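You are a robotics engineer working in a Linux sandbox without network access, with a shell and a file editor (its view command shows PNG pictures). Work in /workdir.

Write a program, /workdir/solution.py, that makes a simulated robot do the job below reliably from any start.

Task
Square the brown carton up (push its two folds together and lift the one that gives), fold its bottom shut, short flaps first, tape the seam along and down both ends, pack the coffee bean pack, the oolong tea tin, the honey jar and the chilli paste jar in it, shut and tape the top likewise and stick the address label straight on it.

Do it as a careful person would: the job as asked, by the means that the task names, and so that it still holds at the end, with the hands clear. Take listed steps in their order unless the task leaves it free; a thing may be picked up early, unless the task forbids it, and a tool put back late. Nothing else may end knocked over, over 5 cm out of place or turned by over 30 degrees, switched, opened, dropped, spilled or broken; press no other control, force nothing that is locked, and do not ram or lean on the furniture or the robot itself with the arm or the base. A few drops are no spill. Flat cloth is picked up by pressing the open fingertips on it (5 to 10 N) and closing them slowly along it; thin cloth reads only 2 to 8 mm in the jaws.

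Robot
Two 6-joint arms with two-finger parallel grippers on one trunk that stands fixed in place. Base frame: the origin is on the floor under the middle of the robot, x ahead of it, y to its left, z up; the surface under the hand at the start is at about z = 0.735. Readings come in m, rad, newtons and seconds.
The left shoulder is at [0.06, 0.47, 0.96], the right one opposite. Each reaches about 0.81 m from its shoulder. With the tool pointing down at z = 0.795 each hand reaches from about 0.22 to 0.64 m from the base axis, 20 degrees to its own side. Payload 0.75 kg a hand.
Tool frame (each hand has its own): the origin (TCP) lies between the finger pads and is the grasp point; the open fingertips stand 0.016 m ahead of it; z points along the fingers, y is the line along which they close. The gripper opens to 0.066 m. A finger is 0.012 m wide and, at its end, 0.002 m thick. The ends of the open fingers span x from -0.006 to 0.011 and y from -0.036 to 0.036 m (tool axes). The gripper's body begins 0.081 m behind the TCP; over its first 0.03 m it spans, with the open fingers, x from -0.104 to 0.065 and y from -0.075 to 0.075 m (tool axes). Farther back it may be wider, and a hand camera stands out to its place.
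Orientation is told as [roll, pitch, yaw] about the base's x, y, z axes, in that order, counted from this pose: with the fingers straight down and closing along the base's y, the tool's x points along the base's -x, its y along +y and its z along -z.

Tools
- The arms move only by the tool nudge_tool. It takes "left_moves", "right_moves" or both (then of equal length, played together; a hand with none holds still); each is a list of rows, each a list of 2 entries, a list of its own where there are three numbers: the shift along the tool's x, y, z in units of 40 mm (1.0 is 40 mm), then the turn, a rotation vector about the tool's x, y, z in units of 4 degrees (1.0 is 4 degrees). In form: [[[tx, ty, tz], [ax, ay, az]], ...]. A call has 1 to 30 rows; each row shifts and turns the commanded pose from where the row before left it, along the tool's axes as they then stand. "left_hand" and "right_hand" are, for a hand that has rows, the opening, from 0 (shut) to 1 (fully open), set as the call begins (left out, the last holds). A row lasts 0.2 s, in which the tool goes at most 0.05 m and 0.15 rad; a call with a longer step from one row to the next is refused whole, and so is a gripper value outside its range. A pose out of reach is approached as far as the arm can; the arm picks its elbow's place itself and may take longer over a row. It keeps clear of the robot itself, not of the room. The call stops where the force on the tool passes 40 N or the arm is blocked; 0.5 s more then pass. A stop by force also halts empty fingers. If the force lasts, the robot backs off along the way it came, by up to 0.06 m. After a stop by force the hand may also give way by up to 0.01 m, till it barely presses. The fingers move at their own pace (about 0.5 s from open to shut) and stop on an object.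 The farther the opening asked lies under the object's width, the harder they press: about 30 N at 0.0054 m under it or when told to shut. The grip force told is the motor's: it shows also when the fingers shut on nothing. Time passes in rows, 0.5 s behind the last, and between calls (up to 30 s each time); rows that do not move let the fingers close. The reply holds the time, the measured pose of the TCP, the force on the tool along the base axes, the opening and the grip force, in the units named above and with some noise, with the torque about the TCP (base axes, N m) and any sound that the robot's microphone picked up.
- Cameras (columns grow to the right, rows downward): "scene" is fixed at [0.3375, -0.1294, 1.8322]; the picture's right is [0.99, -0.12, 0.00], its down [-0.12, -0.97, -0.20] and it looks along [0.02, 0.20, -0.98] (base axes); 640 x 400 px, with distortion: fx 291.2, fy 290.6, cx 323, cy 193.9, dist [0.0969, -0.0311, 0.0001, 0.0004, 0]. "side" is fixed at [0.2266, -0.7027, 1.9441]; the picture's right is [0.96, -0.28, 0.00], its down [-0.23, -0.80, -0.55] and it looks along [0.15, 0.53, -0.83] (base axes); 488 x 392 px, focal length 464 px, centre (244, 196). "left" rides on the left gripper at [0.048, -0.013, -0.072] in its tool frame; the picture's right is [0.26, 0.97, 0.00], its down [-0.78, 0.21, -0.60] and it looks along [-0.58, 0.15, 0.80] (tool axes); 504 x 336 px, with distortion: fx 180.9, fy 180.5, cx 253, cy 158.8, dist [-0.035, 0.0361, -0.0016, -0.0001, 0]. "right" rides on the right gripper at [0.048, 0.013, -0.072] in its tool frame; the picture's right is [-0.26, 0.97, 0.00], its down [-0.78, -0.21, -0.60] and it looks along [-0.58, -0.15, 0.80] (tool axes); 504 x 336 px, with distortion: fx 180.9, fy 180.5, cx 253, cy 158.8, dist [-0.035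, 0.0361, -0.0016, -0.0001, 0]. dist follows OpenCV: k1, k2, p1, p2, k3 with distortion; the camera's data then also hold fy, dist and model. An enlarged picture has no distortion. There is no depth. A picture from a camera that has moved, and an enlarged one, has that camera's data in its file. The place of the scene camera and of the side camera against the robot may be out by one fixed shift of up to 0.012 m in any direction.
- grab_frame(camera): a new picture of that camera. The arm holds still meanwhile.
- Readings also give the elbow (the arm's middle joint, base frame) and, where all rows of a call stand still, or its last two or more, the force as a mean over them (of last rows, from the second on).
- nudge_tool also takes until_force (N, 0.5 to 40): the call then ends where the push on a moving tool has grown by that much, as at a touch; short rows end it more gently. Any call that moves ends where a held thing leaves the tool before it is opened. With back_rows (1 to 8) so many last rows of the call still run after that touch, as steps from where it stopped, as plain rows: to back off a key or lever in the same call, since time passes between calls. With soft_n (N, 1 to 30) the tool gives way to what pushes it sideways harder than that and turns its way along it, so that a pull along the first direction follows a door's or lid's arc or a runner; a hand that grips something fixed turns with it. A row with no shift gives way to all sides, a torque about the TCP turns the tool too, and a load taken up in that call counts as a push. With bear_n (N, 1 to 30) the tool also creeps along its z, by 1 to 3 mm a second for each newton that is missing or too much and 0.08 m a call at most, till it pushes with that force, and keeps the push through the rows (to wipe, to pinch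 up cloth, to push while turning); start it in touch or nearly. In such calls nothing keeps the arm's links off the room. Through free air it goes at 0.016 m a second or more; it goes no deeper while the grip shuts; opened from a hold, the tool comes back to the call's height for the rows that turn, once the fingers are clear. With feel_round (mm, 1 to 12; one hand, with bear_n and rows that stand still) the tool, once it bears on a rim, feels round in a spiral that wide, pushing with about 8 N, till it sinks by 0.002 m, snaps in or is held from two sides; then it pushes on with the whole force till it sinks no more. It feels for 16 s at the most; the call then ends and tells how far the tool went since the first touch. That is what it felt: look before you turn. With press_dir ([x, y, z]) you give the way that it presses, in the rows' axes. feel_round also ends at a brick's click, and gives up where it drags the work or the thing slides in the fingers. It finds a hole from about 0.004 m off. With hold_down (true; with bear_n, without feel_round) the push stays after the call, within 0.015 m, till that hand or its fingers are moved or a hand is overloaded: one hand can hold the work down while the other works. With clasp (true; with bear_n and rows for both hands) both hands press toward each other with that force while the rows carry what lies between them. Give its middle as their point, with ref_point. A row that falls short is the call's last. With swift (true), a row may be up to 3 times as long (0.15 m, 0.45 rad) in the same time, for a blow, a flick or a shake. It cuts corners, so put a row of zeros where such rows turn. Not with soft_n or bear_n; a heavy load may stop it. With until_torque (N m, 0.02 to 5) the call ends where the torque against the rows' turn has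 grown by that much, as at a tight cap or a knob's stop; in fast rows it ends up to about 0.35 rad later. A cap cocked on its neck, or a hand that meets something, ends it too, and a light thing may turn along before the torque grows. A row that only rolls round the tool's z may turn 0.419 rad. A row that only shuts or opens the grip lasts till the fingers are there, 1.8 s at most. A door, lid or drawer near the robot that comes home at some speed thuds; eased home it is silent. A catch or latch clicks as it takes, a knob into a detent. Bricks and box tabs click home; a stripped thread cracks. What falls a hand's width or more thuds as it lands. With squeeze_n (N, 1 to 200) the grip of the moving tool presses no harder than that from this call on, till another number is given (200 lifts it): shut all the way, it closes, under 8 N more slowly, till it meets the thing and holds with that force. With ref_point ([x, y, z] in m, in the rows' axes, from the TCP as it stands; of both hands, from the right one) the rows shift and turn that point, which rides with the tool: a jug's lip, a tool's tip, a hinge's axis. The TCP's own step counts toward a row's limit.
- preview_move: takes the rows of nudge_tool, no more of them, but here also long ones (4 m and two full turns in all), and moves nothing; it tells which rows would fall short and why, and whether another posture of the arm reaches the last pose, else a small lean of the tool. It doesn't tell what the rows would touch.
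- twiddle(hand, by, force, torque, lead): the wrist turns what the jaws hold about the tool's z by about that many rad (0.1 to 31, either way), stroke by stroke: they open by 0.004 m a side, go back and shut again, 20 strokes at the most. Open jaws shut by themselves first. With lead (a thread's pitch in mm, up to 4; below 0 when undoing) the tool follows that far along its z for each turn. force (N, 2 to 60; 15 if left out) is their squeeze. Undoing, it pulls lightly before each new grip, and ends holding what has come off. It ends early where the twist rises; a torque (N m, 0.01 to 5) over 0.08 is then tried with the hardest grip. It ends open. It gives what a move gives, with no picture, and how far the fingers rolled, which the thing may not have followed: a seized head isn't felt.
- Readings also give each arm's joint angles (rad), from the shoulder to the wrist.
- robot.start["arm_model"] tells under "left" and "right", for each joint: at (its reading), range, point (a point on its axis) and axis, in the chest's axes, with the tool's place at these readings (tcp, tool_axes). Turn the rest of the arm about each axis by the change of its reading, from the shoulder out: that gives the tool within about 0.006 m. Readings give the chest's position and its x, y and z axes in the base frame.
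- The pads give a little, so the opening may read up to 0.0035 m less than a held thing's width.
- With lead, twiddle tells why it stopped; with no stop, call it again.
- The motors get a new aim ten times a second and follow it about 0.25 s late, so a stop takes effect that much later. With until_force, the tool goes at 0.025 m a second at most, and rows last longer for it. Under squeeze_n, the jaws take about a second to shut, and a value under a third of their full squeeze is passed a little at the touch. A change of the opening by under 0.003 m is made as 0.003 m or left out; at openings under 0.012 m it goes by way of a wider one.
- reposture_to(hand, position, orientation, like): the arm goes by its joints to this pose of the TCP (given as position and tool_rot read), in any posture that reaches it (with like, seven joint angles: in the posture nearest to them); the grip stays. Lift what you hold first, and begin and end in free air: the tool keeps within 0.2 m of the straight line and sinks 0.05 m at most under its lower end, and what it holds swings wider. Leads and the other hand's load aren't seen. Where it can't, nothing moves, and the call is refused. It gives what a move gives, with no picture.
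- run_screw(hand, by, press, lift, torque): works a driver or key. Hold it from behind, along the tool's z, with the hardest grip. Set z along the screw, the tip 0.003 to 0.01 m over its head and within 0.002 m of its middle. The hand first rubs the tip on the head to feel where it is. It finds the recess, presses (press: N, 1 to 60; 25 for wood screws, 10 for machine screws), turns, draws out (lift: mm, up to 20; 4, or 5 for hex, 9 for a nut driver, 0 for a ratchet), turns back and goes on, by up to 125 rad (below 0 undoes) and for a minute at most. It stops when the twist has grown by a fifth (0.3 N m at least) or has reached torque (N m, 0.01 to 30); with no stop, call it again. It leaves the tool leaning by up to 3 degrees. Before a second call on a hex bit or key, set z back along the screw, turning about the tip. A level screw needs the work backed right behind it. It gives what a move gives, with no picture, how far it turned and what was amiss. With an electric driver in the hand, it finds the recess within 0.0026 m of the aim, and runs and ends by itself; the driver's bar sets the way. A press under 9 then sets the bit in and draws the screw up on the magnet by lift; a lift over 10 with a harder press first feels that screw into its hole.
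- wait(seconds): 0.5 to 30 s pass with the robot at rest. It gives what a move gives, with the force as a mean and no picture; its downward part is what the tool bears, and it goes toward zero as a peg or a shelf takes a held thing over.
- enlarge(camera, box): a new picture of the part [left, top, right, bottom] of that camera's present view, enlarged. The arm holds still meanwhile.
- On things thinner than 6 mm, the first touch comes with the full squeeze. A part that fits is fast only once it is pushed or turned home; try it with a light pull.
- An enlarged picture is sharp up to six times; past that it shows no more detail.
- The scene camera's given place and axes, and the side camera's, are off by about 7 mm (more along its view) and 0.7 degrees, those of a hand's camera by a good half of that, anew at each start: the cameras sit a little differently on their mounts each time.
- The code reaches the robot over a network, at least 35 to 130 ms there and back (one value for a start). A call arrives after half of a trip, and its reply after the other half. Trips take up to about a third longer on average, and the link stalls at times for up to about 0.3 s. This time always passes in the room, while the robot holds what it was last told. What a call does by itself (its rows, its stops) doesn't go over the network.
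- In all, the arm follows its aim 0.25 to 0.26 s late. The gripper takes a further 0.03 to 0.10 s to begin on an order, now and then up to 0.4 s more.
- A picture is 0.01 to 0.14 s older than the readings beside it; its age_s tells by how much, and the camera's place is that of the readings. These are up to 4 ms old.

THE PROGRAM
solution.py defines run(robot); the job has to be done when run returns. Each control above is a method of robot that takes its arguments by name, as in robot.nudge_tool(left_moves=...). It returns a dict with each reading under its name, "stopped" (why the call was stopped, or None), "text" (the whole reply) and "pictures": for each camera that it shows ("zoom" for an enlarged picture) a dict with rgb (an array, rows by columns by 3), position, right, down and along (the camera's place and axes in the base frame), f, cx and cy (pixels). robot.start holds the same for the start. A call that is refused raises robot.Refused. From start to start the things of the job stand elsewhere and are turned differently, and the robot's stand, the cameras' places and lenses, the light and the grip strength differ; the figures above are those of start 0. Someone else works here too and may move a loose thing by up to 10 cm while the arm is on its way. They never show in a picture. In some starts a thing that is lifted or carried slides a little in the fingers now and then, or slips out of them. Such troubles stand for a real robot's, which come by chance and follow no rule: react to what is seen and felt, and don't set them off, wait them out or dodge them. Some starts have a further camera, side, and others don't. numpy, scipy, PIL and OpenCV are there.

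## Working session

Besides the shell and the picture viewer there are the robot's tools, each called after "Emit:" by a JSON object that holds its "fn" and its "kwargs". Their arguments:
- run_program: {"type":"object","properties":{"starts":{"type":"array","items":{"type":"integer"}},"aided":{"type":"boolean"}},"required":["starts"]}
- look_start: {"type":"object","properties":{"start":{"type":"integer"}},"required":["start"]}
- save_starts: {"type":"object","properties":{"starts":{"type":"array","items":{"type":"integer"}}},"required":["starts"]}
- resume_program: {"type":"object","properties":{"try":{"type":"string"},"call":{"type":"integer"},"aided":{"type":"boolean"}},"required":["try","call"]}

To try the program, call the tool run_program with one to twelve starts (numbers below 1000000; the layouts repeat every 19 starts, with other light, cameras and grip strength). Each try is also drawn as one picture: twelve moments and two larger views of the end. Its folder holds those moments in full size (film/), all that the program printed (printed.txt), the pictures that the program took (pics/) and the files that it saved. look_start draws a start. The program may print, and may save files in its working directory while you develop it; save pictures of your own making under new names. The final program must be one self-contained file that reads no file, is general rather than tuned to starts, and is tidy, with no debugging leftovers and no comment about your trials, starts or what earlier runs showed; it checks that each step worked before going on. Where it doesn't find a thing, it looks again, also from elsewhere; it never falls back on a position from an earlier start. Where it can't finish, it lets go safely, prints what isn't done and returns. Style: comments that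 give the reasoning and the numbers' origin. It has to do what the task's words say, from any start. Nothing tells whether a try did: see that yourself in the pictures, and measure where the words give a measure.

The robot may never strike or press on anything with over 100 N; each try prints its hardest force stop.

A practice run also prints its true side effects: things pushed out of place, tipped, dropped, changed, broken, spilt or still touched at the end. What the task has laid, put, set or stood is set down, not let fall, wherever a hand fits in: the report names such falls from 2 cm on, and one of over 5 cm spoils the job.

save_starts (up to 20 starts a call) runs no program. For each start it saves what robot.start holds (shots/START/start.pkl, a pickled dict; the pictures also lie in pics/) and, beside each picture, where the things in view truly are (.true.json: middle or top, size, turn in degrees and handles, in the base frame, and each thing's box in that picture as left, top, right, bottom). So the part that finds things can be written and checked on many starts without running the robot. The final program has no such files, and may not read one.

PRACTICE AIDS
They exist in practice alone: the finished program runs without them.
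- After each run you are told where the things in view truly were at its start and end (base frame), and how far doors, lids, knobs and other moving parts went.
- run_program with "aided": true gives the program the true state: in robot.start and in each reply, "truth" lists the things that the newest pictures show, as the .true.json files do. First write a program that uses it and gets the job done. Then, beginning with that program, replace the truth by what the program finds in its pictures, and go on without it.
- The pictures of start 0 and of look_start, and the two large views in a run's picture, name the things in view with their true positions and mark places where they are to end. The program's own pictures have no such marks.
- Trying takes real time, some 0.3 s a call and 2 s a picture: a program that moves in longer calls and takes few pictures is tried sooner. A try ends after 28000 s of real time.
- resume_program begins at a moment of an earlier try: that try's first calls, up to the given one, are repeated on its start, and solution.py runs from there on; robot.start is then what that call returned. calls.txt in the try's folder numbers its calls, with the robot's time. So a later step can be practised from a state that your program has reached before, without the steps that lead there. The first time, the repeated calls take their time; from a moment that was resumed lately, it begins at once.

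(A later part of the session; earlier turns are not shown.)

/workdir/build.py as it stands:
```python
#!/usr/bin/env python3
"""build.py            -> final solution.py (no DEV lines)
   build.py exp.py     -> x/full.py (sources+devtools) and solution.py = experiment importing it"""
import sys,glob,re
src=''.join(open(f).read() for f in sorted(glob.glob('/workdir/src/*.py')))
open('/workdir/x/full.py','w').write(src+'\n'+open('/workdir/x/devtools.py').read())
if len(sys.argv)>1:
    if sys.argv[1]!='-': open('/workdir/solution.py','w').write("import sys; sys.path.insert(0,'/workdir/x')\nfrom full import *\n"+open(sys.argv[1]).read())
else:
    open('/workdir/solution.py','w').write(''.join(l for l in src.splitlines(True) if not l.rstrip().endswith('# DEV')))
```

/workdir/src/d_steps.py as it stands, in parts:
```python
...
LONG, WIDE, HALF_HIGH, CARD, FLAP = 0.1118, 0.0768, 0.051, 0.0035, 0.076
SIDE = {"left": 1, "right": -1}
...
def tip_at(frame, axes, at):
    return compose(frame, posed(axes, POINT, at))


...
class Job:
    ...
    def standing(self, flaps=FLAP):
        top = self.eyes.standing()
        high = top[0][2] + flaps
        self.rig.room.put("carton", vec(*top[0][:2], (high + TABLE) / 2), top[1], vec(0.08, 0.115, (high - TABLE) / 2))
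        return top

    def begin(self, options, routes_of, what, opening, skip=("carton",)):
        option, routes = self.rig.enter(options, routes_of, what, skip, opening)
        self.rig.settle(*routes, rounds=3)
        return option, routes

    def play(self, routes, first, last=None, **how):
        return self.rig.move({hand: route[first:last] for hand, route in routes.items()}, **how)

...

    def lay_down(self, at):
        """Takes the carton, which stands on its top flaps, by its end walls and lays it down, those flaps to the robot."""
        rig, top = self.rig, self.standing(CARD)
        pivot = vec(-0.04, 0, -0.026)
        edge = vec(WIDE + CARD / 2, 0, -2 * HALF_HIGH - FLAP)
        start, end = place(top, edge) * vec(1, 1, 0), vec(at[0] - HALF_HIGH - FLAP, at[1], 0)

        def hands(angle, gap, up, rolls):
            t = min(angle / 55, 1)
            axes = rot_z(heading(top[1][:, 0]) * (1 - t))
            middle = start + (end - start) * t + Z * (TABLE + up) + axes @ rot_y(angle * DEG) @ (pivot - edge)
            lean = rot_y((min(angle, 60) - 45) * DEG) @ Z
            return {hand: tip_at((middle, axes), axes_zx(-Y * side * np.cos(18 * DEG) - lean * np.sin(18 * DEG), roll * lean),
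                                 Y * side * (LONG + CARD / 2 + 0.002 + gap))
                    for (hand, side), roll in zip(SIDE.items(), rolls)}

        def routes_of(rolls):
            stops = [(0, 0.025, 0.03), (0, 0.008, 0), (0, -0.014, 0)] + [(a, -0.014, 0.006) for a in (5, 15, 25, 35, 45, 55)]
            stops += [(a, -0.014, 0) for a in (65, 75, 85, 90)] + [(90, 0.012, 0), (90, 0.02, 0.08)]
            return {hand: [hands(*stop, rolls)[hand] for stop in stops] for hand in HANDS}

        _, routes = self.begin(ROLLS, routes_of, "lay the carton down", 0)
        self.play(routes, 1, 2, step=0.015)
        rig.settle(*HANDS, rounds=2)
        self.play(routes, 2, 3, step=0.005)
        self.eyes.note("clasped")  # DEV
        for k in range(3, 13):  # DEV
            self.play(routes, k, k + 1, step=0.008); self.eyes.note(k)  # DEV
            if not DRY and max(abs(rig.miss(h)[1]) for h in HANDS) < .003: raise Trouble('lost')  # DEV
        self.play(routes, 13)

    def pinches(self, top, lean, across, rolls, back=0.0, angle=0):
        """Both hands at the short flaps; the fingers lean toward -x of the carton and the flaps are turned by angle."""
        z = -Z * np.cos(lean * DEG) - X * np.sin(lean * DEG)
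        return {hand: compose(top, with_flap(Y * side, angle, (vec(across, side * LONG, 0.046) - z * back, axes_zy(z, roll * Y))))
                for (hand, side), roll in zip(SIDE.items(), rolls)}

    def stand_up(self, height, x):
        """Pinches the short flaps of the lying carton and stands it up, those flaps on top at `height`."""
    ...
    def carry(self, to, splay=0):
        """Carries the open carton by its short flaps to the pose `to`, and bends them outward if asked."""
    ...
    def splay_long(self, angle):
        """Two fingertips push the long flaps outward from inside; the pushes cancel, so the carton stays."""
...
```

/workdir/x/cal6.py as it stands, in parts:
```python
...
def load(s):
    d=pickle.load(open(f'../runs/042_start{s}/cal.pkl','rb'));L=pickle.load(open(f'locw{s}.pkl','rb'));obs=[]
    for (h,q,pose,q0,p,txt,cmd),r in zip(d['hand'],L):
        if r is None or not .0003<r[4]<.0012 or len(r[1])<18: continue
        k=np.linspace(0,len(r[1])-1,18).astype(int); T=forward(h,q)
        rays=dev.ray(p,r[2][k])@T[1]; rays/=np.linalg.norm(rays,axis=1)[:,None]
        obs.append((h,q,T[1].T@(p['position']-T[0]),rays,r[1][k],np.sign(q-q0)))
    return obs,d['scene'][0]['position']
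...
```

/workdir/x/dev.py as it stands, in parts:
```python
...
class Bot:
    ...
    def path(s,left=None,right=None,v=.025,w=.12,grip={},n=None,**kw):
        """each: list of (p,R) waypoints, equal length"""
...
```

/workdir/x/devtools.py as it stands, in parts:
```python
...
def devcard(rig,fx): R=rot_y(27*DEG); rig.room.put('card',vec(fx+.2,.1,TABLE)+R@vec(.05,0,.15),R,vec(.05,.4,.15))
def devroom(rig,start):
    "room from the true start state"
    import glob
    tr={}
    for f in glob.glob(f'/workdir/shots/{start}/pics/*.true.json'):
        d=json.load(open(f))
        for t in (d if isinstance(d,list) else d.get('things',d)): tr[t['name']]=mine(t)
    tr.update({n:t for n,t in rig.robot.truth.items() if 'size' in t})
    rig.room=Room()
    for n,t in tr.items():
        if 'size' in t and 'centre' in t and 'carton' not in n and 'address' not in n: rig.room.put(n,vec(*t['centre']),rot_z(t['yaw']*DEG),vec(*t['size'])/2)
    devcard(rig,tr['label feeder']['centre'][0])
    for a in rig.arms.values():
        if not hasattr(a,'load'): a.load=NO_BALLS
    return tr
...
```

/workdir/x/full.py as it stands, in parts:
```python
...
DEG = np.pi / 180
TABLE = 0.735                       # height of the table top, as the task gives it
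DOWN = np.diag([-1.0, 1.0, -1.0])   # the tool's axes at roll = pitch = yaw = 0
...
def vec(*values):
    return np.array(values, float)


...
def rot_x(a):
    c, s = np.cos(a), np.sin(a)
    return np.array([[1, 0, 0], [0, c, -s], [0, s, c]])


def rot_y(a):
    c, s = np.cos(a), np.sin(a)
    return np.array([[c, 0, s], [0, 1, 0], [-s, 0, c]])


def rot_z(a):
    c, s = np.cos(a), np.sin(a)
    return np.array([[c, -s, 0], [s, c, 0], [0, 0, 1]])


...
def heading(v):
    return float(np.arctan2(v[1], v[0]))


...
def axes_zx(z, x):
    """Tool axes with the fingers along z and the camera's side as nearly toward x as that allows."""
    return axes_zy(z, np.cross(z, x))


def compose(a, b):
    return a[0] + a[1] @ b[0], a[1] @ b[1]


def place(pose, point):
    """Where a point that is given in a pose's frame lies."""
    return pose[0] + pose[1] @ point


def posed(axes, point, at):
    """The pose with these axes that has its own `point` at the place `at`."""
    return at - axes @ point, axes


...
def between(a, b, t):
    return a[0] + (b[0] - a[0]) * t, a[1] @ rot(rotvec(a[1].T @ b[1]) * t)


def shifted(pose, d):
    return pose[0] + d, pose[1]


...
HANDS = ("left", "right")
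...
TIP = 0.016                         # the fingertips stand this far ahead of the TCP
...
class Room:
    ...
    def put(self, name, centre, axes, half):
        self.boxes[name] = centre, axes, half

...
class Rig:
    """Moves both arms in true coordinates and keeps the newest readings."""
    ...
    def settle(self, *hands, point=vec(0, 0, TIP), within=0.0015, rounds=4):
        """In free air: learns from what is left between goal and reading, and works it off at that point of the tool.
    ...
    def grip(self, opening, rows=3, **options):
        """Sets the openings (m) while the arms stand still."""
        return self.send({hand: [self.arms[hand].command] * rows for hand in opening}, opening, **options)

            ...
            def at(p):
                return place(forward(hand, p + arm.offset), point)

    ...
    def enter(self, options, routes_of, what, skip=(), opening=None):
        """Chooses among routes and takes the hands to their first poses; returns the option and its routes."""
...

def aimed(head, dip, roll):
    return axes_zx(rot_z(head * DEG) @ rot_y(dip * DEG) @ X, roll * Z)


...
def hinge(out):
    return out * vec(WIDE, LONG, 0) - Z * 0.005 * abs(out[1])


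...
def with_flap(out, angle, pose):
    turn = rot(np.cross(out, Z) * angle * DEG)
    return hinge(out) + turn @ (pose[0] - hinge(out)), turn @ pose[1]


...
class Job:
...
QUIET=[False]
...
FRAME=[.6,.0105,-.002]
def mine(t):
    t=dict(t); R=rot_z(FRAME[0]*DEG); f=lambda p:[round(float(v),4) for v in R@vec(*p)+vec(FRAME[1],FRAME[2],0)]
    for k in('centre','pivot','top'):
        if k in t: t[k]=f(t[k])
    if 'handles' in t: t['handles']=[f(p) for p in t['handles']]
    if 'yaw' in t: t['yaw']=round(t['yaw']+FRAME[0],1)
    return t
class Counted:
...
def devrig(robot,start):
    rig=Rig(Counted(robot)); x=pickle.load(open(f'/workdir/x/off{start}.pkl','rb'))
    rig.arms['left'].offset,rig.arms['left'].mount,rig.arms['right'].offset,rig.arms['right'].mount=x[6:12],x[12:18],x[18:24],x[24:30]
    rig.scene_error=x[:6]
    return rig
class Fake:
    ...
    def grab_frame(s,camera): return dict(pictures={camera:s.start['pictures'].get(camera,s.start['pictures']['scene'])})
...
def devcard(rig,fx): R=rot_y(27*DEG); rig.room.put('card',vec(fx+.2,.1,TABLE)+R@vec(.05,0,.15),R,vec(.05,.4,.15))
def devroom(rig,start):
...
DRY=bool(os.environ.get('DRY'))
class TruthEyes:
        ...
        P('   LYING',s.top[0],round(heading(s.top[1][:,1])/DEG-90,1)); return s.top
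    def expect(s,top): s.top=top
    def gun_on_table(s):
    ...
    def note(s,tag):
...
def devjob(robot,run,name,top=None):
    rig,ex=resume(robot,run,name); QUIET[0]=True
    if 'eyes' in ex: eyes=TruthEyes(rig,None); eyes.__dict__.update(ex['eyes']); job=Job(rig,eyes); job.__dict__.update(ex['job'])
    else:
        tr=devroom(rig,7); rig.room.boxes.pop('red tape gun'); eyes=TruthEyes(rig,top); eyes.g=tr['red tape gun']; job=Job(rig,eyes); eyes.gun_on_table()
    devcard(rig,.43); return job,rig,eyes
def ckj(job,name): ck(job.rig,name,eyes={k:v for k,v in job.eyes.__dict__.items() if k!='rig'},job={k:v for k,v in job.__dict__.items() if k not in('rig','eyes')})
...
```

Emit:
{"fn": "resume_program", "kwargs": {"try": "075_start7", "call": 257, "aided": true}}

```text
start 7: the program ran to its end; ended at 534 s after 164 calls; force stops 0; side effects: none; picture: runs/080_start7/film.png
truly, at the start (base frame, m): brown carton middle [0.361, 0.13, 0.737], turned -91.0 degrees; coffee bean pack middle [0.369, 0.528, 0.779], turned -28.0 degrees; brown carton inside top [0.316, 0.131, 0.813], turned -91.0 degrees; oolong tea tin middle [0.449, 0.486, 0.776], turned -28.0 degrees; honey jar middle [0.327, 0.449, 0.771], turned -28.0 degrees; chilli paste jar middle [0.406, 0.406, 0.765], turned -28.0 degrees; address label middle [0.394, -0.356, 0.81], turned -90.0 degrees; label feeder middle [0.42, -0.356, 0.772], turned -90.0 degrees; red tape gun middle [0.419, -0.195, 0.764], turned 4.0 degrees; flat produce tray middle [0.388, 0.467, 0.742], turned -28.0 degrees; brown carton left bottom flap middle [0.276, 0.166, 0.743], turned to 0.0 degrees (shut 90.0, open 0.0); brown carton left wall middle [0.361, 0.165, 0.743], turned to 2.0 degrees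 (shut 90.0, open 0.0); brown carton front bottom flap middle [0.272, 0.131, 0.737], turned to 0.0 degrees (shut 90.0, open 0.0)
truly, at the end (base frame, m): brown carton middle [0.481, -0.01, 0.861], turned 88.0 degrees; coffee bean pack middle [0.369, 0.528, 0.779], turned -28.0 degrees; brown carton inside top [0.405, -0.007, 0.906], turned 88.0 degrees; oolong tea tin middle [0.449, 0.486, 0.776], turned -28.0 degrees; honey jar middle [0.327, 0.449, 0.771], turned -28.0 degrees; chilli paste jar middle [0.406, 0.406, 0.765], turned -28.0 degrees; address label middle [0.394, -0.356, 0.81], turned -90.0 degrees; brown carton right wall middle [0.409, 0.105, 0.861], turned to 90.5 degrees (shut 90.0, open 0.0); brown carton left wall middle [0.4, -0.119, 0.861], turned to 90.5 degrees (shut 90.0, open 0.0); brown carton right bottom flap middle [0.408, 0.066, 0.908], turned to 89.8 degrees (shut 90.0, open 0.0); brown carton left bottom flap middle [0.401, -0.081, 0.908], turned to 89.8 degrees (shut 90.0, open 0.0); brown carton left top flap middle [0.4, -0.119, 0.777], turned to 0.2 degrees (shut 90.0, open 0.0); brown carton back bottom flap middle [0.366, -0.006, 0.912], turned to 90.1 degrees (shut 90.0, open 0.0); brown carton back wall middle [0.328, -0.005, 0.861], turned to 89.5 degrees (shut 90.0, open 0.0); red tape gun middle [0.418, -0.19, 0.764], turned 6.0 degrees; brown carton front bottom flap middle [0.443, -0.008, 0.912], turned to 90.1 degrees (shut 90.0, open 0.0)
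truly, parts that move: brown carton left bottom flap turns from 90 (shut) to 0 (open) degrees: 0 at the start, 0 to 90 on the way, 89.8 at the end; brown carton left wall turns from 90 (shut) to 0 (open) degrees: 2 at the start, 2 to 90.5 on the way, 90.5 at the end; brown carton front bottom flap turns from 90 (shut) to 0 (open) degrees: 0 at the start, 0 to 90.2 on the way, 90.1 at the end; brown carton right bottom flap turns from 90 (shut) to 0 (open) degrees: 90 at the start, 89.8 to 90 on the way, 89.8 at the end; brown carton right wall turns from 90 (shut) to 0 (open) degrees: 90.5 at the start, 90.5 to 90.5 on the way, 90.5 at the end; brown carton left top flap turns from 90 (shut) to 0 (open) degrees: -0 at the start, -0 to 0.2 on the way, 0.2 at the end; brown carton back bottom flap turns from 90 (shut) to 0 (open) degrees: 90.3 at the start, 90.1 to 90.3 on the way, 90.1 at the end; brown carton back wall turns from 90 (shut) to 0 (open) degrees: 89.5 at the start, 89.5 to 89.5 on the way, 89.5 at the end
```

```bash
cd /workdir; grep -E 'RES|!!' runs/080_start7/log.txt | tr -d "'" | cut -c1-170
```

```text
RES {tilt: 18, d0: 0, x: -0.05, op: 0, psi: 0, sq: 0.008} slip [15. 13.] y [ 116.5 -113.1] F [15, -15]
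RES {tilt: 18, d0: 0, x: 0, op: 0, psi: 0, sq: 0.008} slip [15. 15.] y [ 116.8 -113.2] F [11, -11]
RES {tilt: 5, d0: 0, x: -0.05, op: 0, psi: 0, sq: 0.008} slip [-1. -1.] y [ 116.  -112.6] F [13, -12]
RES {tilt: 5, d0: 0, x: 0, op: 0, psi: 0, sq: 0.008} slip [-0. -1.] y [ 116.2 -113. ] F [8, -8]
RES {tilt: 12, d0: 0, x: -0.05, op: 0, psi: 0, sq: 0.008} slip [-0. -0.] y [ 116.1 -113.1] F [14, -14]
RES {tilt: 25, d0: 0, x: -0.05, op: 0, psi: 0, sq: 0.008} slip [15. 15.] y [ 117.  -113.3] F [14, -14]
RES {tilt: 32, d0: 0, x: -0.05, op: 0, psi: 0, sq: 0.008} slip [14. 14.] y [ 117.2 -113.5] F [12, -11]
RES {tilt: 45, d0: 0, x: -0.05, op: 0, psi: 0, sq: 0.008} slip [15. 15.] y [ 117.3 -114.3] F [11, -12]
RES {tilt: 18, d0: -45, x: -0.05, op: 0, psi: 0, sq: 0.008} slip [-0. -0.] y [ 116.3 -113.8] F [13, -14]
RES {tilt: 18, d0: 0, x: -0.05, op: 0.03, psi: 0, sq: 0.008} slip [13. 16.] y [ 116.3 -113.9] F [16, -14]
RES {tilt: 5, d0: 0, x: -0.05, op: 0.03, psi: 0, sq: 0.008} slip [-0. -1.] y [ 116.  -113.4] F [14, -14]
RES {tilt: 18, d0: 0, x: -0.05, op: 0, psi: 90, sq: 0.008} slip [14. 15.] y [ 116. -113.] F [13, -12]
RES {tilt: 18, d0: 0, x: -0.05, op: 0.02, psi: 90, sq: 0.008} slip [10. 12.] y [ 119.4 -116.2] F [18, -17]
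RES {tilt: 35, d0: 0, x: -0.05, op: 0.02, psi: 90, sq: 0.008} slip [ 0. -0.] y [ 122.2 -119.2] F [15, -16]
RES {tilt: 35, d0: 0, x: -0.05, op: 0, psi: 90, sq: 0.008} slip [0. 0.] y [ 116.5 -113.2] F [11, -10]
RES {tilt: 18, d0: 0, x: -0.05, op: 0, psi: 0, sq: 0.008} slip [16. 14.] y [ 116.6 -113.7] F [11, -12]
RES {tilt: 18, d0: 0, x: -0.05, op: 0, psi: 0, sq: 0.014} slip [15. 13.] y [ 116.4 -113.9] F [24, -24]
```

```bash
cd /workdir
python3 - <<'E'
s=open('src/d_steps.py').read()
a=s.index('    def lay_down(self'); b=s.index('    def pinches(')
s=s[:a]+'''    def lay_down(self, at):
        """Takes the carton, which stands on its top flaps, by its end walls and lays it down, those flaps to the robot."""
        rig, top = self.rig, self.standing(CARD)
        pivot = vec(-0.058, 0, -0.026)
        edge = vec(WIDE + CARD / 2, 0, -2 * HALF_HIGH - FLAP)
        start, end = place(top, edge) * vec(1, 1, 0), vec(at[0] - HALF_HIGH - FLAP, at[1], 0)

        def hands(angle, gap, up, roll):
            t = min(angle / 55, 1)
            axes = rot_z(heading(top[1][:, 0]) * (1 - t))
            middle = start + (end - start) * t + Z * (TABLE + up) + axes @ rot_y(angle * DEG) @ (pivot - edge)
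            return {hand: tip_at((middle, axes), axes_zx(-Y * side - Z * np.tan(6 * DEG), rot_y((angle + roll) * DEG) @ X),
                                 Y * side * (LONG + CARD / 2 + 0.001 + gap)) for hand, side in SIDE.items()}

        def routes_of(roll):
            stops = [(0, 0.025, 0.03), (0, 0.008, 0), (0, -0.009, 0)] + [(a, -0.009, 0.006) for a in (5, 15, 25, 35, 45, 55)]
            stops += [(a, -0.009, 0.002) for a in (65, 75, 85)] + [(90, -0.009, -0.002), (90, 0.012, 0), (90, 0.02, 0.08)]
            return {hand: [hands(*stop, roll)[hand] for stop in stops] for hand in HANDS}

        _, routes = self.begin((0, 30, 45, -30), routes_of, "lay the carton down", 0)
        self.play(routes, 1, 2, step=0.015)
        rig.settle(*HANDS, rounds=2)
        self.play(routes, 2, 3, step=0.005)
        self.play(routes, 3, 9, step=0.008, turn=0.06)
        self.eyes.note("55")  # DEV
        self.play(routes, 9, 13, step=0.008, turn=0.06)
        self.eyes.note("90")  # DEV
        self.play(routes, 13)

'''+s[b:]
open('src/d_steps.py','w').write(s)
E
cat > e1.py <<'E'
def run(robot):
    job,rig,eyes=devjob(robot,'075_start7','taped')
    job.lay_down(vec(.47,.02,0)); eyes.expect((vec(.47-.051,.02,.8135),rot_y(-np.pi/2))); ckj(job,'laid')
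    job.stand_up(.841,.36); eyes.expect((vec(.36,.02,.841),np.eye(3))); eyes.note('up'); ckj(job,'up')
    job.carry((vec(.41,.02,.841),np.eye(3)),-70); eyes.expect((vec(.41,.02,.841),np.eye(3))); eyes.note('short out'); ckj(job,'short out')
    job.splay_long(-70); eyes.note('open'); ckj(job,'open')
E
./build.py e1.py; WHY=1 ./dry 7; grep -E 'CHOICE|why' /tmp/dry/log.txt | head -8
```

```text
dry ok, rows 417
   CHOICE lay the carton down 1.0 0
   CHOICE stand the carton up 1.0 (27, 0, (1, 1))
     why left 0.99 slack 0.22 [ 0.63  0.23  2.09  1.03  0.32 -0.16] {}
     why right 1.0 slack 0.22 [ 0.7   0.3   2.04  1.12  0.32 -0.3 ] {'gun': 0.012}
     why left no track; unreachable [] [0.92, 0.78, 0.81, 0.83, 0.8, 0.42, 0.19, 0.47, 0.73, 0.47, 0.21, 0.29]
     why left no track; unreachable [] [0.83, 0.7, 0.73, 0.71, 0.69, 0.28, -0.03, 0.44, 0.74, 0.44, 0.06, 0.03]
     why left no track; unreachable [] [0.83, 0.7, 0.73, 0.71, 0.69, 0.28, -0.03, 0.44, 0.74, 0.44, 0.06, 0.03]
   CHOICE carry the carton 1.0 (-10, (1, 1))
```

Emit:
{"fn": "resume_program", "kwargs": {"try": "075_start7", "call": 257, "aided": true}}

```text
start 7: the program ran to its end; ended at 481 s after 64 calls; force stops 0; side effects: none; picture: runs/081_start7/film.png
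truly, at the start (base frame, m): brown carton middle [0.361, 0.13, 0.737], turned -91.0 degrees; coffee bean pack middle [0.369, 0.528, 0.779], turned -28.0 degrees; brown carton inside top [0.316, 0.131, 0.813], turned -91.0 degrees; oolong tea tin middle [0.449, 0.486, 0.776], turned -28.0 degrees; honey jar middle [0.327, 0.449, 0.771], turned -28.0 degrees; chilli paste jar middle [0.406, 0.406, 0.765], turned -28.0 degrees; address label middle [0.394, -0.356, 0.81], turned -90.0 degrees; label feeder middle [0.42, -0.356, 0.772], turned -90.0 degrees; red tape gun middle [0.419, -0.195, 0.764], turned 4.0 degrees; flat produce tray middle [0.388, 0.467, 0.742], turned -28.0 degrees; brown carton left bottom flap middle [0.276, 0.166, 0.743], turned to 0.0 degrees (shut 90.0, open 0.0); brown carton left wall middle [0.361, 0.165, 0.743], turned to 2.0 degrees (shut 90.0, open 0.0); brown carton front bottom flap middle [0.272, 0.131, 0.737], turned to 0.0 degrees (shut 90.0, open 0.0)
truly, at the end (base frame, m): brown carton middle [0.322, 0.019, 0.787], turned 86.0 degrees; coffee bean pack middle [0.369, 0.528, 0.779], turned -28.0 degrees; brown carton inside top [0.399, 0.013, 0.743], turned 86.0 degrees; oolong tea tin middle [0.449, 0.486, 0.776], turned -28.0 degrees; honey jar middle [0.327, 0.449, 0.771], turned -28.0 degrees; chilli paste jar middle [0.406, 0.406, 0.765], turned -28.0 degrees; address label middle [0.394, -0.356, 0.81], turned -90.0 degrees; brown carton front top flap middle [0.306, 0.021, 0.872], turned to -25.7 degrees (shut 90.0, open 0.0); brown carton back top flap middle [0.492, 0.005, 0.872], turned to -26.0 degrees (shut 90.0, open 0.0); brown carton right top flap middle [0.409, 0.145, 0.866], turned to -32.3 degrees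 (shut 90.0, open 0.0); brown carton left top flap middle [0.389, -0.119, 0.866], turned to -32.5 degrees (shut 90.0, open 0.0); brown carton back wall middle [0.475, 0.006, 0.787], turned to 89.5 degrees (shut 90.0, open 0.0); brown carton right wall middle [0.407, 0.124, 0.787], turned to 90.5 degrees (shut 90.0, open 0.0); brown carton left wall middle [0.39, -0.099, 0.787], turned to 90.5 degrees (shut 90.0, open 0.0); brown carton back bottom flap middle [0.437, 0.009, 0.737], turned to 90.2 degrees (shut 90.0, open 0.0); brown carton front bottom flap middle [0.36, 0.016, 0.737], turned to 90.1 degrees (shut 90.0, open 0.0)
truly, parts that move: brown carton left bottom flap turns from 90 (shut) to 0 (open) degrees: 0 at the start, 0 to 90 on the way, 89.9 at the end; brown carton left wall turns from 90 (shut) to 0 (open) degrees: 2 at the start, 2 to 90.5 on the way, 90.5 at the end; brown carton front bottom flap turns from 90 (shut) to 0 (open) degrees: 0 at the start, 0 to 90.2 on the way, 90.1 at the end; brown carton right bottom flap turns from 90 (shut) to 0 (open) degrees: 90 at the start, 89.9 to 90 on the way, 89.9 at the end; brown carton right wall turns from 90 (shut) to 0 (open) degrees: 90.5 at the start, 90.5 to 90.5 on the way, 90.5 at the end; brown carton left top flap turns from 90 (shut) to 0 (open) degrees: -0 at the start, -68 to 0.4 on the way, -32.5 at the end; brown carton back bottom flap turns from 90 (shut) to 0 (open) degrees: 90.3 at the start, 90.2 to 90.3 on the way, 90.2 at the end; brown carton back wall turns from 90 (shut) to 0 (open) degrees: 89.5 at the start, 89.5 to 89.5 on the way, 89.5 at the end
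```

```bash
cd /workdir; ./L 4 360
```

```text
/workdir/runs/081_start7
   TOP [0.4056 0.019  0.9123] -0.1
   CHOICE lay the carton down 1.0 0
   > 55:  box [0.41  0.02  0.876] 90 tilt 53 [ 7. 10. -2.] [ 6. -9. -3.] [0.0, 0.0]
   > 90:  box [0.475 0.019 0.815] 90 tilt 89 [ 8. 10.  2.] [ 7. -9.  3.] [0.0, 0.0]
CK laid 272
   LYING [0.4223 0.0191 0.8137] 0.1
   CHOICE stand the carton up 1.0 (27, 0, (1, 1))
   > pinched:  box [0.473 0.018 0.814] 90 tilt 90 [ 1. -0.  0.] [ 1. -1. -1.] [0.0026, 0.0022]
   > air:  box [0.355 0.018 0.806] 90 tilt 1 [-3.  1. -2.] [-1.  0. -1.] [0.0022, 0.0022]
   > up:  box [0.355 0.019 0.787] 90 tilt 0 [-2.  1. -4.] [-1. -0. -2.] [0.0255, 0.0255]
CK up 292
   TOP [0.3553 0.0186 0.8382] 0.4
   CHOICE carry the carton 1.0 (-10, (1, 1))
   > splayed: ltf=-68 rtf=-68 box [0.407 0.019 0.787] 91 tilt 0 [-3. -1. -1.] [-1.  1.  0.] [0.0026, 0.0026]
   > short out: ltf=-32 rtf=-32 box [0.408 0.018 0.787] 91 tilt 0 [-2.  1. -3.] [ 2. -1. -2.] [0.0255, 0.0255]
CK short out 307
   TOP [0.4079 0.0184 0.8382] 0.7
   CHOICE open the long flaps 1.0 (50, (1, 1))
   > long 3/4: btf=-23 ftf=-24 ltf=-32 rtf=-32 box [0.409 0.015 0.787] 86 tilt 0 [-9. -8.  2.] [10. -2.  7.] [0.0, 0.0]
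   > long out: btf=-56 ftf=-56 ltf=-32 rtf=-32 box [0.409 0.015 0.787] 86 tilt 0 [-6. -9.  8.] [9. 1. 9.] [0.0, 0.0]
   > open: btf=-26 ftf=-26 ltf=-32 rtf=-32 box [0.409 0.015 0.787] 86 tilt 0 [-2.  2. -0.] [ 2. -1.  0.] [0.0, 0.0]
CK open 321
```

View /workdir/v/m.png

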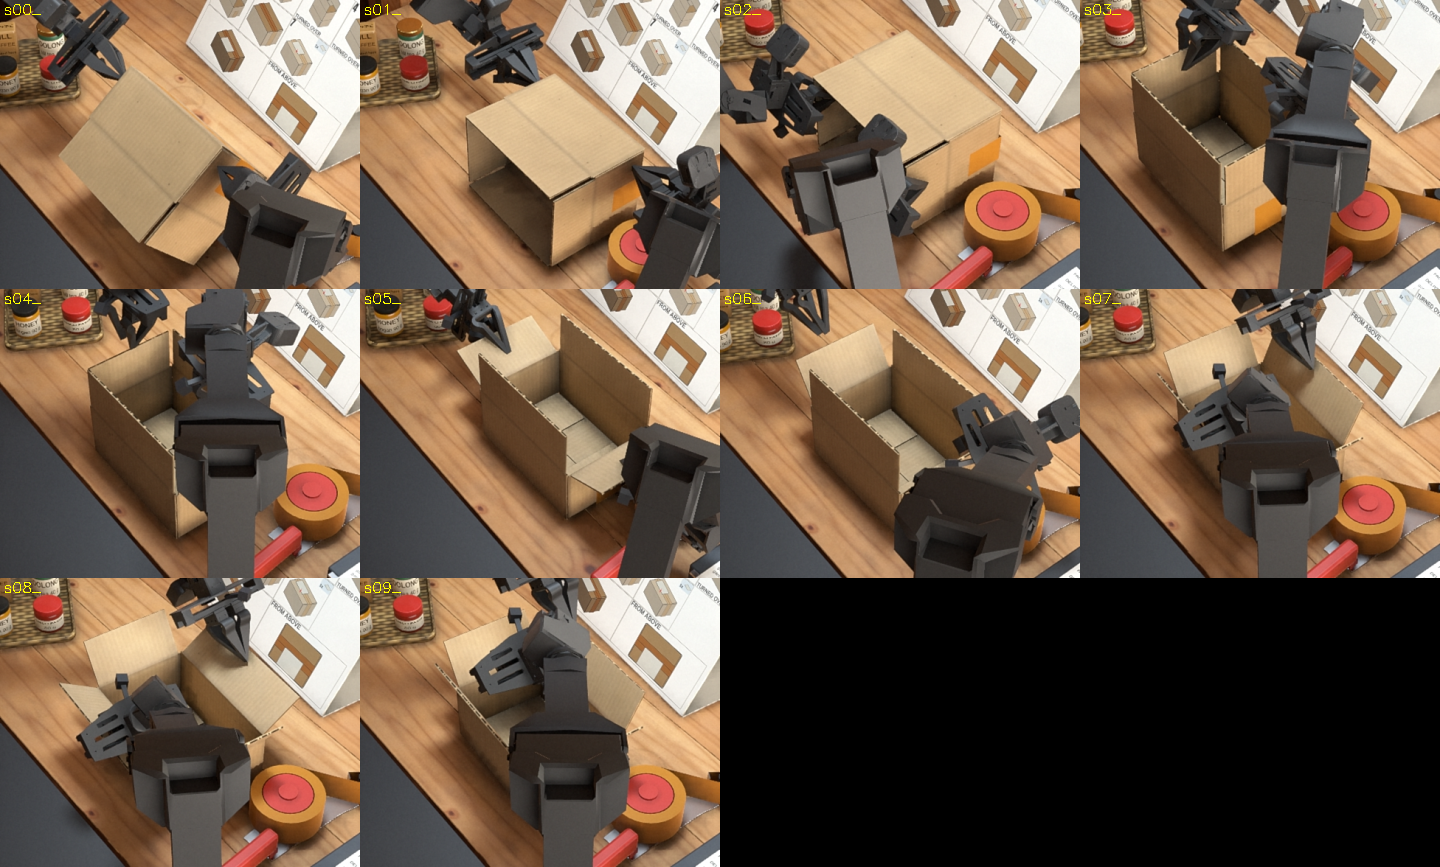

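```bash
cd /workdir
cat >> src/d_steps.py <<'E'

    def park(self, *hands):
        rig = self.rig
        for hand in hands:
            side = SIDE[hand]
            rig.enter((0, 0.8, -0.8), lambda yaw: {hand: [(vec(0.24, 0.62 * side, 1.13), rot_z(yaw * side) @ DOWN)] * 2}, "park")

    def opened(self):
        """Enters the open carton into the room as its walls and splayed flaps."""
        room, top = self.rig.room, self.eyes.standing()
        room.boxes.pop("carton", None)
        for i, out in enumerate((X, -X, Y, -Y)):
            along = np.abs(np.cross(out, Z)) * vec(LONG, WIDE, 0)[::1].max() if out[0] else X * WIDE
            half = along + np.abs(out) * CARD / 2
            room.put(f"wall {i}", *compose(top, (hinge(out) - Z * HALF_HIGH, np.eye(3))), half + Z * HALF_HIGH)
            room.put(f"flap {i}", *compose(top, with_flap(out, -26 if out[0] else -32, (hinge(out) + Z * FLAP / 2, np.eye(3)))),
                     half + Z * FLAP / 2)
        return top

    def pack(self, name):
        rig, top = self.rig, self.opened()
        item = self.eyes.good(name)
        width, length, height = GOODS[name][:3]
        slot = GOODS[name][3]
        floor = TABLE + 0.008 - top[0][2]
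        grasp = vec(0, 0, height - 0.017)
        slide = 0.0 if slot > 0.05 else 0.011

        def routes_of(option):
            tilt, roll, yaw = option
            tool = posed(axes_zx(rot_x(-tilt * DEG) @ -Z, roll * Y), vec(0, 0, TIP - 0.004), grasp)
            here = item[0], item[1] @ rot_z(yaw * DEG)
            over = vec(0, min(slot + 0.08, 0.04), 0.088)
            stops = [shifted(here, Z * 0.05), here, shifted(here, Z * 0.095),
                     (vec(*(0.7 * here[0] + 0.3 * top[0])[:2], top[0][2] + 0.09), between(here, top, 0.5)[1])]
            stops += [compose(top, (at, np.eye(3))) for at in (
                over + Y * 0.06, over, vec(0, slot + slide, -0.01), vec(0, slot + slide, floor + 0.004), vec(0, slot, floor + 0.003),
                vec(0, slot, floor - 0.001), vec(0, slot, floor + 0.03), vec(0, over[1], 0.03))]
            return {"left": [compose(stop, tool) for stop in stops]}

        yaws = range(0, 360, 30) if width == length else (0, 180)
        options = [(tilt, roll, yaw) for tilt in (15, 25, 0, 35, -15) for roll in (1, -1) for yaw in yaws]
        _, routes = self.begin(options, routes_of, "pack the " + name, width + 0.012, (name, "right"))
        if DRY and hasattr(self, 'only'): return  # DEV
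        self.play(routes, 1, 2, step=0.012)
        rig.settle("left", rounds=2)
        rig.grip({"left": 0}, rows=5, squeeze_n=15)
        self.play(routes, 2, 3, step=0.015)
        self.eyes.note("lifted")  # DEV
        self.play(routes, 3, 7, step=0.018)
        rig.settle("left", rounds=3)
        self.play(routes, 7, 9, step=0.008)
        rig.settle("left", rounds=1)
        self.play(routes, 9, 10, step=0.002)
        self.eyes.note("down")  # DEV
        rig.grip({"left": width + 0.008}, squeeze_n=200)
        self.play(routes, 10, step=0.012)
        rig.room.put(name, place(top, vec(0, slot, floor + height / 2)), top[1], vec(width, length, height) / 2)
E
python3 - <<'E'
s=open('src/d_steps.py').read()
s=s.replace("along = np.abs(np.cross(out, Z)) * vec(LONG, WIDE, 0)[::1].max() if out[0] else X * WIDE","along = Y * LONG if out[0] else X * WIDE")
s=s.replace('''

def aimed(''','''GOODS = {"coffee bean pack": (0.052, 0.036, 0.078, -0.088), "chilli paste jar": (0.052, 0.052, 0.05, -0.041),
         "honey jar": (0.048, 0.048, 0.062, 0.012), "oolong tea tin": (0.05, 0.05, 0.072, 0.073)}


def aimed(''',1)
open('src/d_steps.py','w').write(s)
s=open('x/devtools.py').read()
s=s.replace('''    def expect(s,top)''','''    def good(s,name):
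        if not DRY: s.rig.robot.grab_frame(camera='scene')
        t=s.rig.robot.truth.get(name) or s.all[name]; return vec(*t['centre'][:2],t['centre'][2]-t['size'][2]/2),rot_z(t['yaw']*DEG)
    def expect(s,top)''')
s=s.replace("    devcard(rig,.43); return","    eyes.all=truths(7); devcard(rig,.43); return")
s+='''
def truths(start):
    import glob
    tr={}
    for f in glob.glob(f'/workdir/shots/{start}/pics/*.true.json'):
        d=json.load(open(f))
        for t in (d if isinstance(d,list) else d.get('things',d)): tr[t['name']]=mine(t)
    return tr
'''
open('x/devtools.py','w').write(s)
E
./build.py -; cat > /tmp/m2.py <<'E'
import os; os.environ['DRY']='1'; os.chdir('/tmp/dry')
import sys; sys.path.insert(0,'/workdir/x')
import full; from full import *
FRAME[:]=[0,0,0]; QUIET[0]=True
for st in range(19):
    rig=Rig(Counted(Fake(st))); tr=devroom(rig,st)
    if any(n not in tr for n in list(GOODS)+['red tape gun']): print(st,'missing',[n for n in list(GOODS)+['red tape gun'] if n not in tr]); continue
    g=tr['red tape gun']['centre']; y=max(0,g[1]+.0635+.145); x=max(.40,tr['label feeder']['centre'][0]-.195+.11)
    eyes=TruthEyes(rig,(vec(x,y,.838),np.eye(3))); eyes.all=tr; job=Job(rig,eyes); job.only=1; out=[]
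    full.log_choice=lambda w,b: out.append(f"{b[0]:.2f} {b[1] and b[1][0]}")
    rig.travel=lambda *a:None; rig.settle=lambda *a,**k:None
    t0=time.time()
    for n,(w,l,h,s) in GOODS.items():
        try: job.pack(n)
        except Trouble: pass
        rig.room.put(n,vec(x,y+s,.743+h/2),np.eye(3),vec(w,l,h)/2)
    print(st,(round(x,2),round(y,2)),tr['flat produce tray']['centre'][:2] if 'flat produce tray' in tr else None,out,round(time.time()-t0))
E
python3 /tmp/m2.py; python3 -c "
import sys; sys.path.insert(0,'x'); from full import *
print({k:v for k,v in truths(7)['coffee bean pack'].items() if k!='box'})"
```

```text
{'name': 'coffee bean pack', 'centre': [0.374, 0.5298, 0.779], 'size': [0.052, 0.036, 0.078], 'yaw': -27.4, 'tilt': 0, 'foot_top_z': [0.74, 0.818]}Traceback (most recent call last):
  File "/tmp/m2.py", line 6, in <module>
    rig=Rig(Counted(Fake(st))); tr=devroom(rig,st)
                                   ~~~~~~~^^^^^^^^
  File "/workdir/x/full.py", line 1045, in devroom
    devcard(rig,tr['label feeder']['centre'][0])
                ~~^^^^^^^^^^^^^^^^
KeyError: 'label feeder'
```

Emit:
{"fn": "save_starts", "kwargs": {"starts": [19,20,21,22,23,24,25,26,27,28,29,30,31,32,33,34,35,36,37]}}

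```text
shots/19: start.pkl, pics/000_scene.true.json, pics/000_right.true.json, pics/000_left.true.json, pics/000_side.true.json
shots/20: start.pkl, pics/000_scene.true.json, pics/000_right.true.json, pics/000_left.true.json, pics/000_side.true.json
shots/21: start.pkl, pics/000_scene.true.json, pics/000_right.true.json, pics/000_left.true.json, pics/000_side.true.json
shots/22: start.pkl, pics/000_scene.true.json, pics/000_right.true.json, pics/000_left.true.json, pics/000_side.true.json
shots/23: start.pkl, pics/000_scene.true.json, pics/000_right.true.json, pics/000_left.true.json, pics/000_side.true.json
shots/24: start.pkl, pics/000_scene.true.json, pics/000_right.true.json, pics/000_left.true.json, pics/000_side.true.json
shots/25: start.pkl, pics/000_scene.true.json, pics/000_right.true.json, pics/000_left.true.json, pics/000_side.true.json
shots/26: start.pkl, pics/000_scene.true.json, pics/000_right.true.json, pics/000_left.true.json, pics/000_side.true.json
shots/27: start.pkl, pics/000_scene.true.json, pics/000_right.true.json, pics/000_left.true.json, pics/000_side.true.json
shots/28: start.pkl, pics/000_scene.true.json, pics/000_right.true.json, pics/000_left.true.json, pics/000_side.true.json
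shots/29: start.pkl, pics/000_scene.true.json, pics/000_right.true.json, pics/000_left.true.json, pics/000_side.true.json
shots/30: start.pkl, pics/000_scene.true.json, pics/000_right.true.json, pics/000_left.true.json, pics/000_side.true.json
shots/31: start.pkl, pics/000_scene.true.json, pics/000_right.true.json, pics/000_left.true.json, pics/000_side.true.json
shots/32: start.pkl, pics/000_scene.true.json, pics/000_right.true.json, pics/000_left.true.json, pics/000_side.true.json
shots/33: start.pkl, pics/000_scene.true.json, pics/000_right.true.json, pics/000_left.true.json, pics/000_side.true.json
shots/34: start.pkl, pics/000_scene.true.json, pics/000_right.true.json, pics/000_left.true.json, pics/000_side.true.json
shots/35: start.pkl, pics/000_scene.true.json, pics/000_right.true.json, pics/000_left.true.json, pics/000_side.true.json
shots/36: start.pkl, pics/000_scene.true.json, pics/000_right.true.json, pics/000_left.true.json, pics/000_side.true.json
shots/37: start.pkl, pics/000_scene.true.json, pics/000_right.true.json, pics/000_left.true.json, pics/000_side.true.json
```

```bash
cd /workdir; python3 - <<'E'
import sys; sys.path.insert(0,'x'); from full import *
FRAME[:]=[0,0,0]
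N=['brown carton','red tape gun','label feeder','flat produce tray','coffee bean pack','oolong tea tin','honey jar','chilli paste jar']
for s in (0,19,1,20,2,21,7,26):
    t=truths(s); print(s,[(*np.round(t[n]['centre'][:2],3).tolist(),round(t[n]['yaw'])) if n in t else None for n in N[:6]],t.get('brown carton',{}).get('size'))
print({s:[n for n in N if n not in truths(s)] for s in range(38) if any(n not in truths(s) for n in N)})
print({n:{tuple(truths(s)[n]['size']) for s in range(38) if n in truths(s)} for n in N[1:]})
E
```

```text
0 [(0.418, 0.085, -91), None, None, (0.413, 0.445, 102), (0.379, 0.392, 102), (0.36, 0.48, 102)] [0.22, 0.101, 0.004]
19 [(0.418, 0.085, -91), None, None, (0.413, 0.445, 102), (0.379, 0.392, 102), (0.36, 0.48, 102)] [0.22, 0.101, 0.004]
1 [(0.374, 0.029, -87), None, None, (0.388, 0.398, 70), (0.33, 0.372, 70), (0.362, 0.456, 70)] [0.22, 0.101, 0.004]
20 [(0.374, 0.029, -87), None, None, (0.388, 0.398, 70), (0.33, 0.372, 70), (0.362, 0.456, 70)] [0.22, 0.101, 0.004]
2 [(0.421, 0.072, -95), (0.455, -0.261, 1), None, None, (0.436, 0.263, 171), (0.347, 0.278, 171)] [0.22, 0.101, 0.004]
21 [(0.421, 0.072, -95), None, None, (0.399, 0.315, 171), (0.436, 0.263, 171), (0.347, 0.278, 171)] [0.22, 0.101, 0.004]
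7 [(0.361, 0.13, -91), (0.419, -0.195, 4), (0.42, -0.356, -90), (0.388, 0.467, -28), (0.369, 0.528, -28), (0.449, 0.486, -28)] [0.22, 0.101, 0.004]
26 [(0.361, 0.13, -91), (0.419, -0.195, 4), None, None, (0.369, 0.528, -28), (0.449, 0.486, -28)] [0.22, 0.101, 0.004]
{0: ['red tape gun', 'label feeder'], 1: ['red tape gun', 'label feeder'], 2: ['label feeder', 'flat produce tray'], 3: ['red tape gun', 'label feeder'], 4: ['label feeder', 'flat produce tray'], 5: ['red tape gun', 'label feeder'], 6: ['red tape gun'], 8: ['label feeder'], 9: ['red tape gun', 'label feeder'], 10: ['label feeder', 'flat produce tray'], 11: ['brown carton', 'red tape gun', 'label feeder', 'flat produce tray'], 12: ['flat produce tray'], 14: ['brown carton', 'red tape gun', 'label feeder', 'flat produce tray'], 15: ['label feeder'], 16: ['red tape gun', 'label feeder'], 17: ['red tape gun', 'label feeder', 'flat produce tray'], 18: ['label feeder'], 19: ['red tape gun', 'label feeder'], 20: ['red tape gun', 'label feeder'], 21: ['red tape gun', 'label feeder'], 22: ['label feeder', 'flat produce tray'], 23: ['label feeder', 'flat produce tray'], 24: ['brown carton', 'label feeder'], 25: ['brown carton', 'red tape gun'], 26: ['label feeder', 'flat produce tray'], 27: ['label feeder'], 28: ['red tape gun', 'label feeder'], 29: ['label feeder'], 30: ['brown carton', 'label feeder'], 31: ['label feeder'], 32: ['flat produce tray'], 33: ['red tape gun', 'label feeder', 'flat produce tray'], 34: ['label feeder'], 35: ['brown carton', 'label feeder'], 36: ['brown carton', 'label feeder'], 37: ['brown carton', 'label feeder', 'flat produce tray']}
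{'red tape gun': {(0.307, 0.125, 0.058)}, 'label feeder': {(0.12, 0.118, 0.075)}, 'flat produce tray': {(0.18, 0.19, 0.014)}, 'coffee bean pack': {(0.052, 0.036, 0.078)}, 'oolong tea tin': {(0.05, 0.05, 0.072)}, 'honey jar': {(0.048, 0.048, 0.062)}, 'chilli paste jar': {(0.052, 0.052, 0.05)}}
```

```bash
cd /workdir; python3 - <<'E'
s=open('x/devtools.py').read()
a=s.index('def truths(start):')
s=s[:a]+'''def truths(start):
    import glob
    tr={}
    for f in glob.glob(f'/workdir/shots/{start%19}/pics/*.true.json')+glob.glob(f'/workdir/shots/{start%19+19}/pics/*.true.json'):
        d=json.load(open(f))
        for t in (d if isinstance(d,list) else d.get('things',d)): tr[t['name']]=t
    if os.path.exists(f'/workdir/x/truth{start%19}.json'): tr.update(json.load(open(f'/workdir/x/truth{start%19}.json')))
    if 'brown carton' not in tr:
        t=tr['brown carton inside top']; tr['brown carton']=dict(t,name='brown carton',centre=[t.get('top',t.get('centre'))[0]+.045,t.get('top',t.get('centre'))[1],.737],size=[.22,.101,.004])
    c=tr['brown carton']['centre']
    if 'red tape gun' not in tr: tr['red tape gun']=dict(centre=[.44,c[1]-.327,.764],yaw=0,size=[.307,.125,.058])
    if 'label feeder' not in tr:
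        l=tr['address label']['centre'] if 'address label' in tr else [tr['red tape gun']['centre'][0]-.026,c[1]-.49]
        tr['label feeder']=dict(centre=[l[0]+.026,l[1],.772],yaw=-90,size=[.12,.118,.075])
    return {n:mine(t) for n,t in tr.items()}
'''
a=s.index("    import glob\n    tr={}\n    for f in glob.glob(f'/workdir/shots/{start}/pics/*.true.json'):",s.index('def devroom')); b=s.index("    tr.update({n:t for n,t in rig.robot.truth.items() if 'size' in t})")
s=s[:a]+"    tr=truths(start)\n"+s[b:]
open('x/devtools.py','w').write(s)
E
./build.py -; python3 /tmp/m2.py
```

```text
0 (0.4, 0) [0.413, 0.445] ['0.93 (35, -1, 180)', '0.60 (15, 1, 30)', '0.97 (0, 1, 0)', '0.32 (0, -1, 90)'] 3
1 (0.4, 0) [0.388, 0.398] ['0.93 (35, -1, 180)', '0.60 (15, 1, 240)', '0.97 (0, 1, 0)', '0.32 (0, -1, 0)'] 3
2 (0.4, 0) [0.399, 0.315] ['0.93 (35, 1, 180)', '0.60 (15, 1, 0)', '0.97 (0, 1, 0)', '0.32 (0, -1, 30)'] 3
3 (0.4, 0) [0.465, 0.27] ['0.93 (35, 1, 180)', '0.60 (15, 1, 180)', '0.97 (0, 1, 90)', '0.32 (0, -1, 0)'] 3
4 (0.4, 0) None ['0.93 (35, 1, 180)', '0.60 (15, 1, 30)', '0.97 (0, 1, 0)', '0.32 (0, -1, 0)'] 3
5 (0.4, 0) [0.494, 0.4] ['0.93 (35, 1, 0)', '0.60 (15, 1, 120)', '0.97 (0, 1, 0)', '0.32 (0, -1, 0)'] 3
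6 (0.4, 0.11) [0.424, 0.475] ['1.00 (15, 1, 180)', '0.69 (0, -1, 0)', '0.97 (0, 1, 120)', '1.00 (-15, 1, 90)'] 3
7 (0.4, 0.01) [0.388, 0.467] ['1.00 (25, 1, 0)', '0.60 (15, 1, 150)', '0.97 (0, 1, 0)', '0.32 (0, -1, 0)'] 3
8 (0.4, 0.04) [0.367, 0.425] ['1.00 (15, 1, 180)', '0.69 (0, -1, 0)', '0.97 (0, 1, 60)', '0.40 (-15, 1, 30)'] 3
9 (0.43, 0) [0.505, 0.351] ['0.87 (35, 1, 0)', '0.47 (15, -1, 150)', '0.74 (15, 1, 0)', '0.00 None'] 3
10 (0.4, 0.04) [0.431, 0.539] ['1.00 (15, 1, 180)', '0.69 (0, -1, 0)', '0.97 (0, 1, 300)', '0.32 (0, -1, 0)'] 3Traceback (most recent call last):
  File "/tmp/m2.py", line 6, in <module>
    rig=Rig(Counted(Fake(st))); tr=devroom(rig,st)
                                   ~~~~~~~^^^^^^^^
  File "/workdir/x/full.py", line 1036, in devroom
    tr=truths(start)
  File "/workdir/x/full.py", line 1140, in truths
    t=tr['brown carton inside top']; tr['brown carton']=dict(t,name='brown carton',centre=[t.get('top',t.get('centre'))[0]+.045,t.get('top',t.get('centre'))[1],.737],size=[.22,.101,.004])
      ~~^^^^^^^^^^^^^^^^^^^^^^^^^^^
KeyError: 'brown carton inside top'
```

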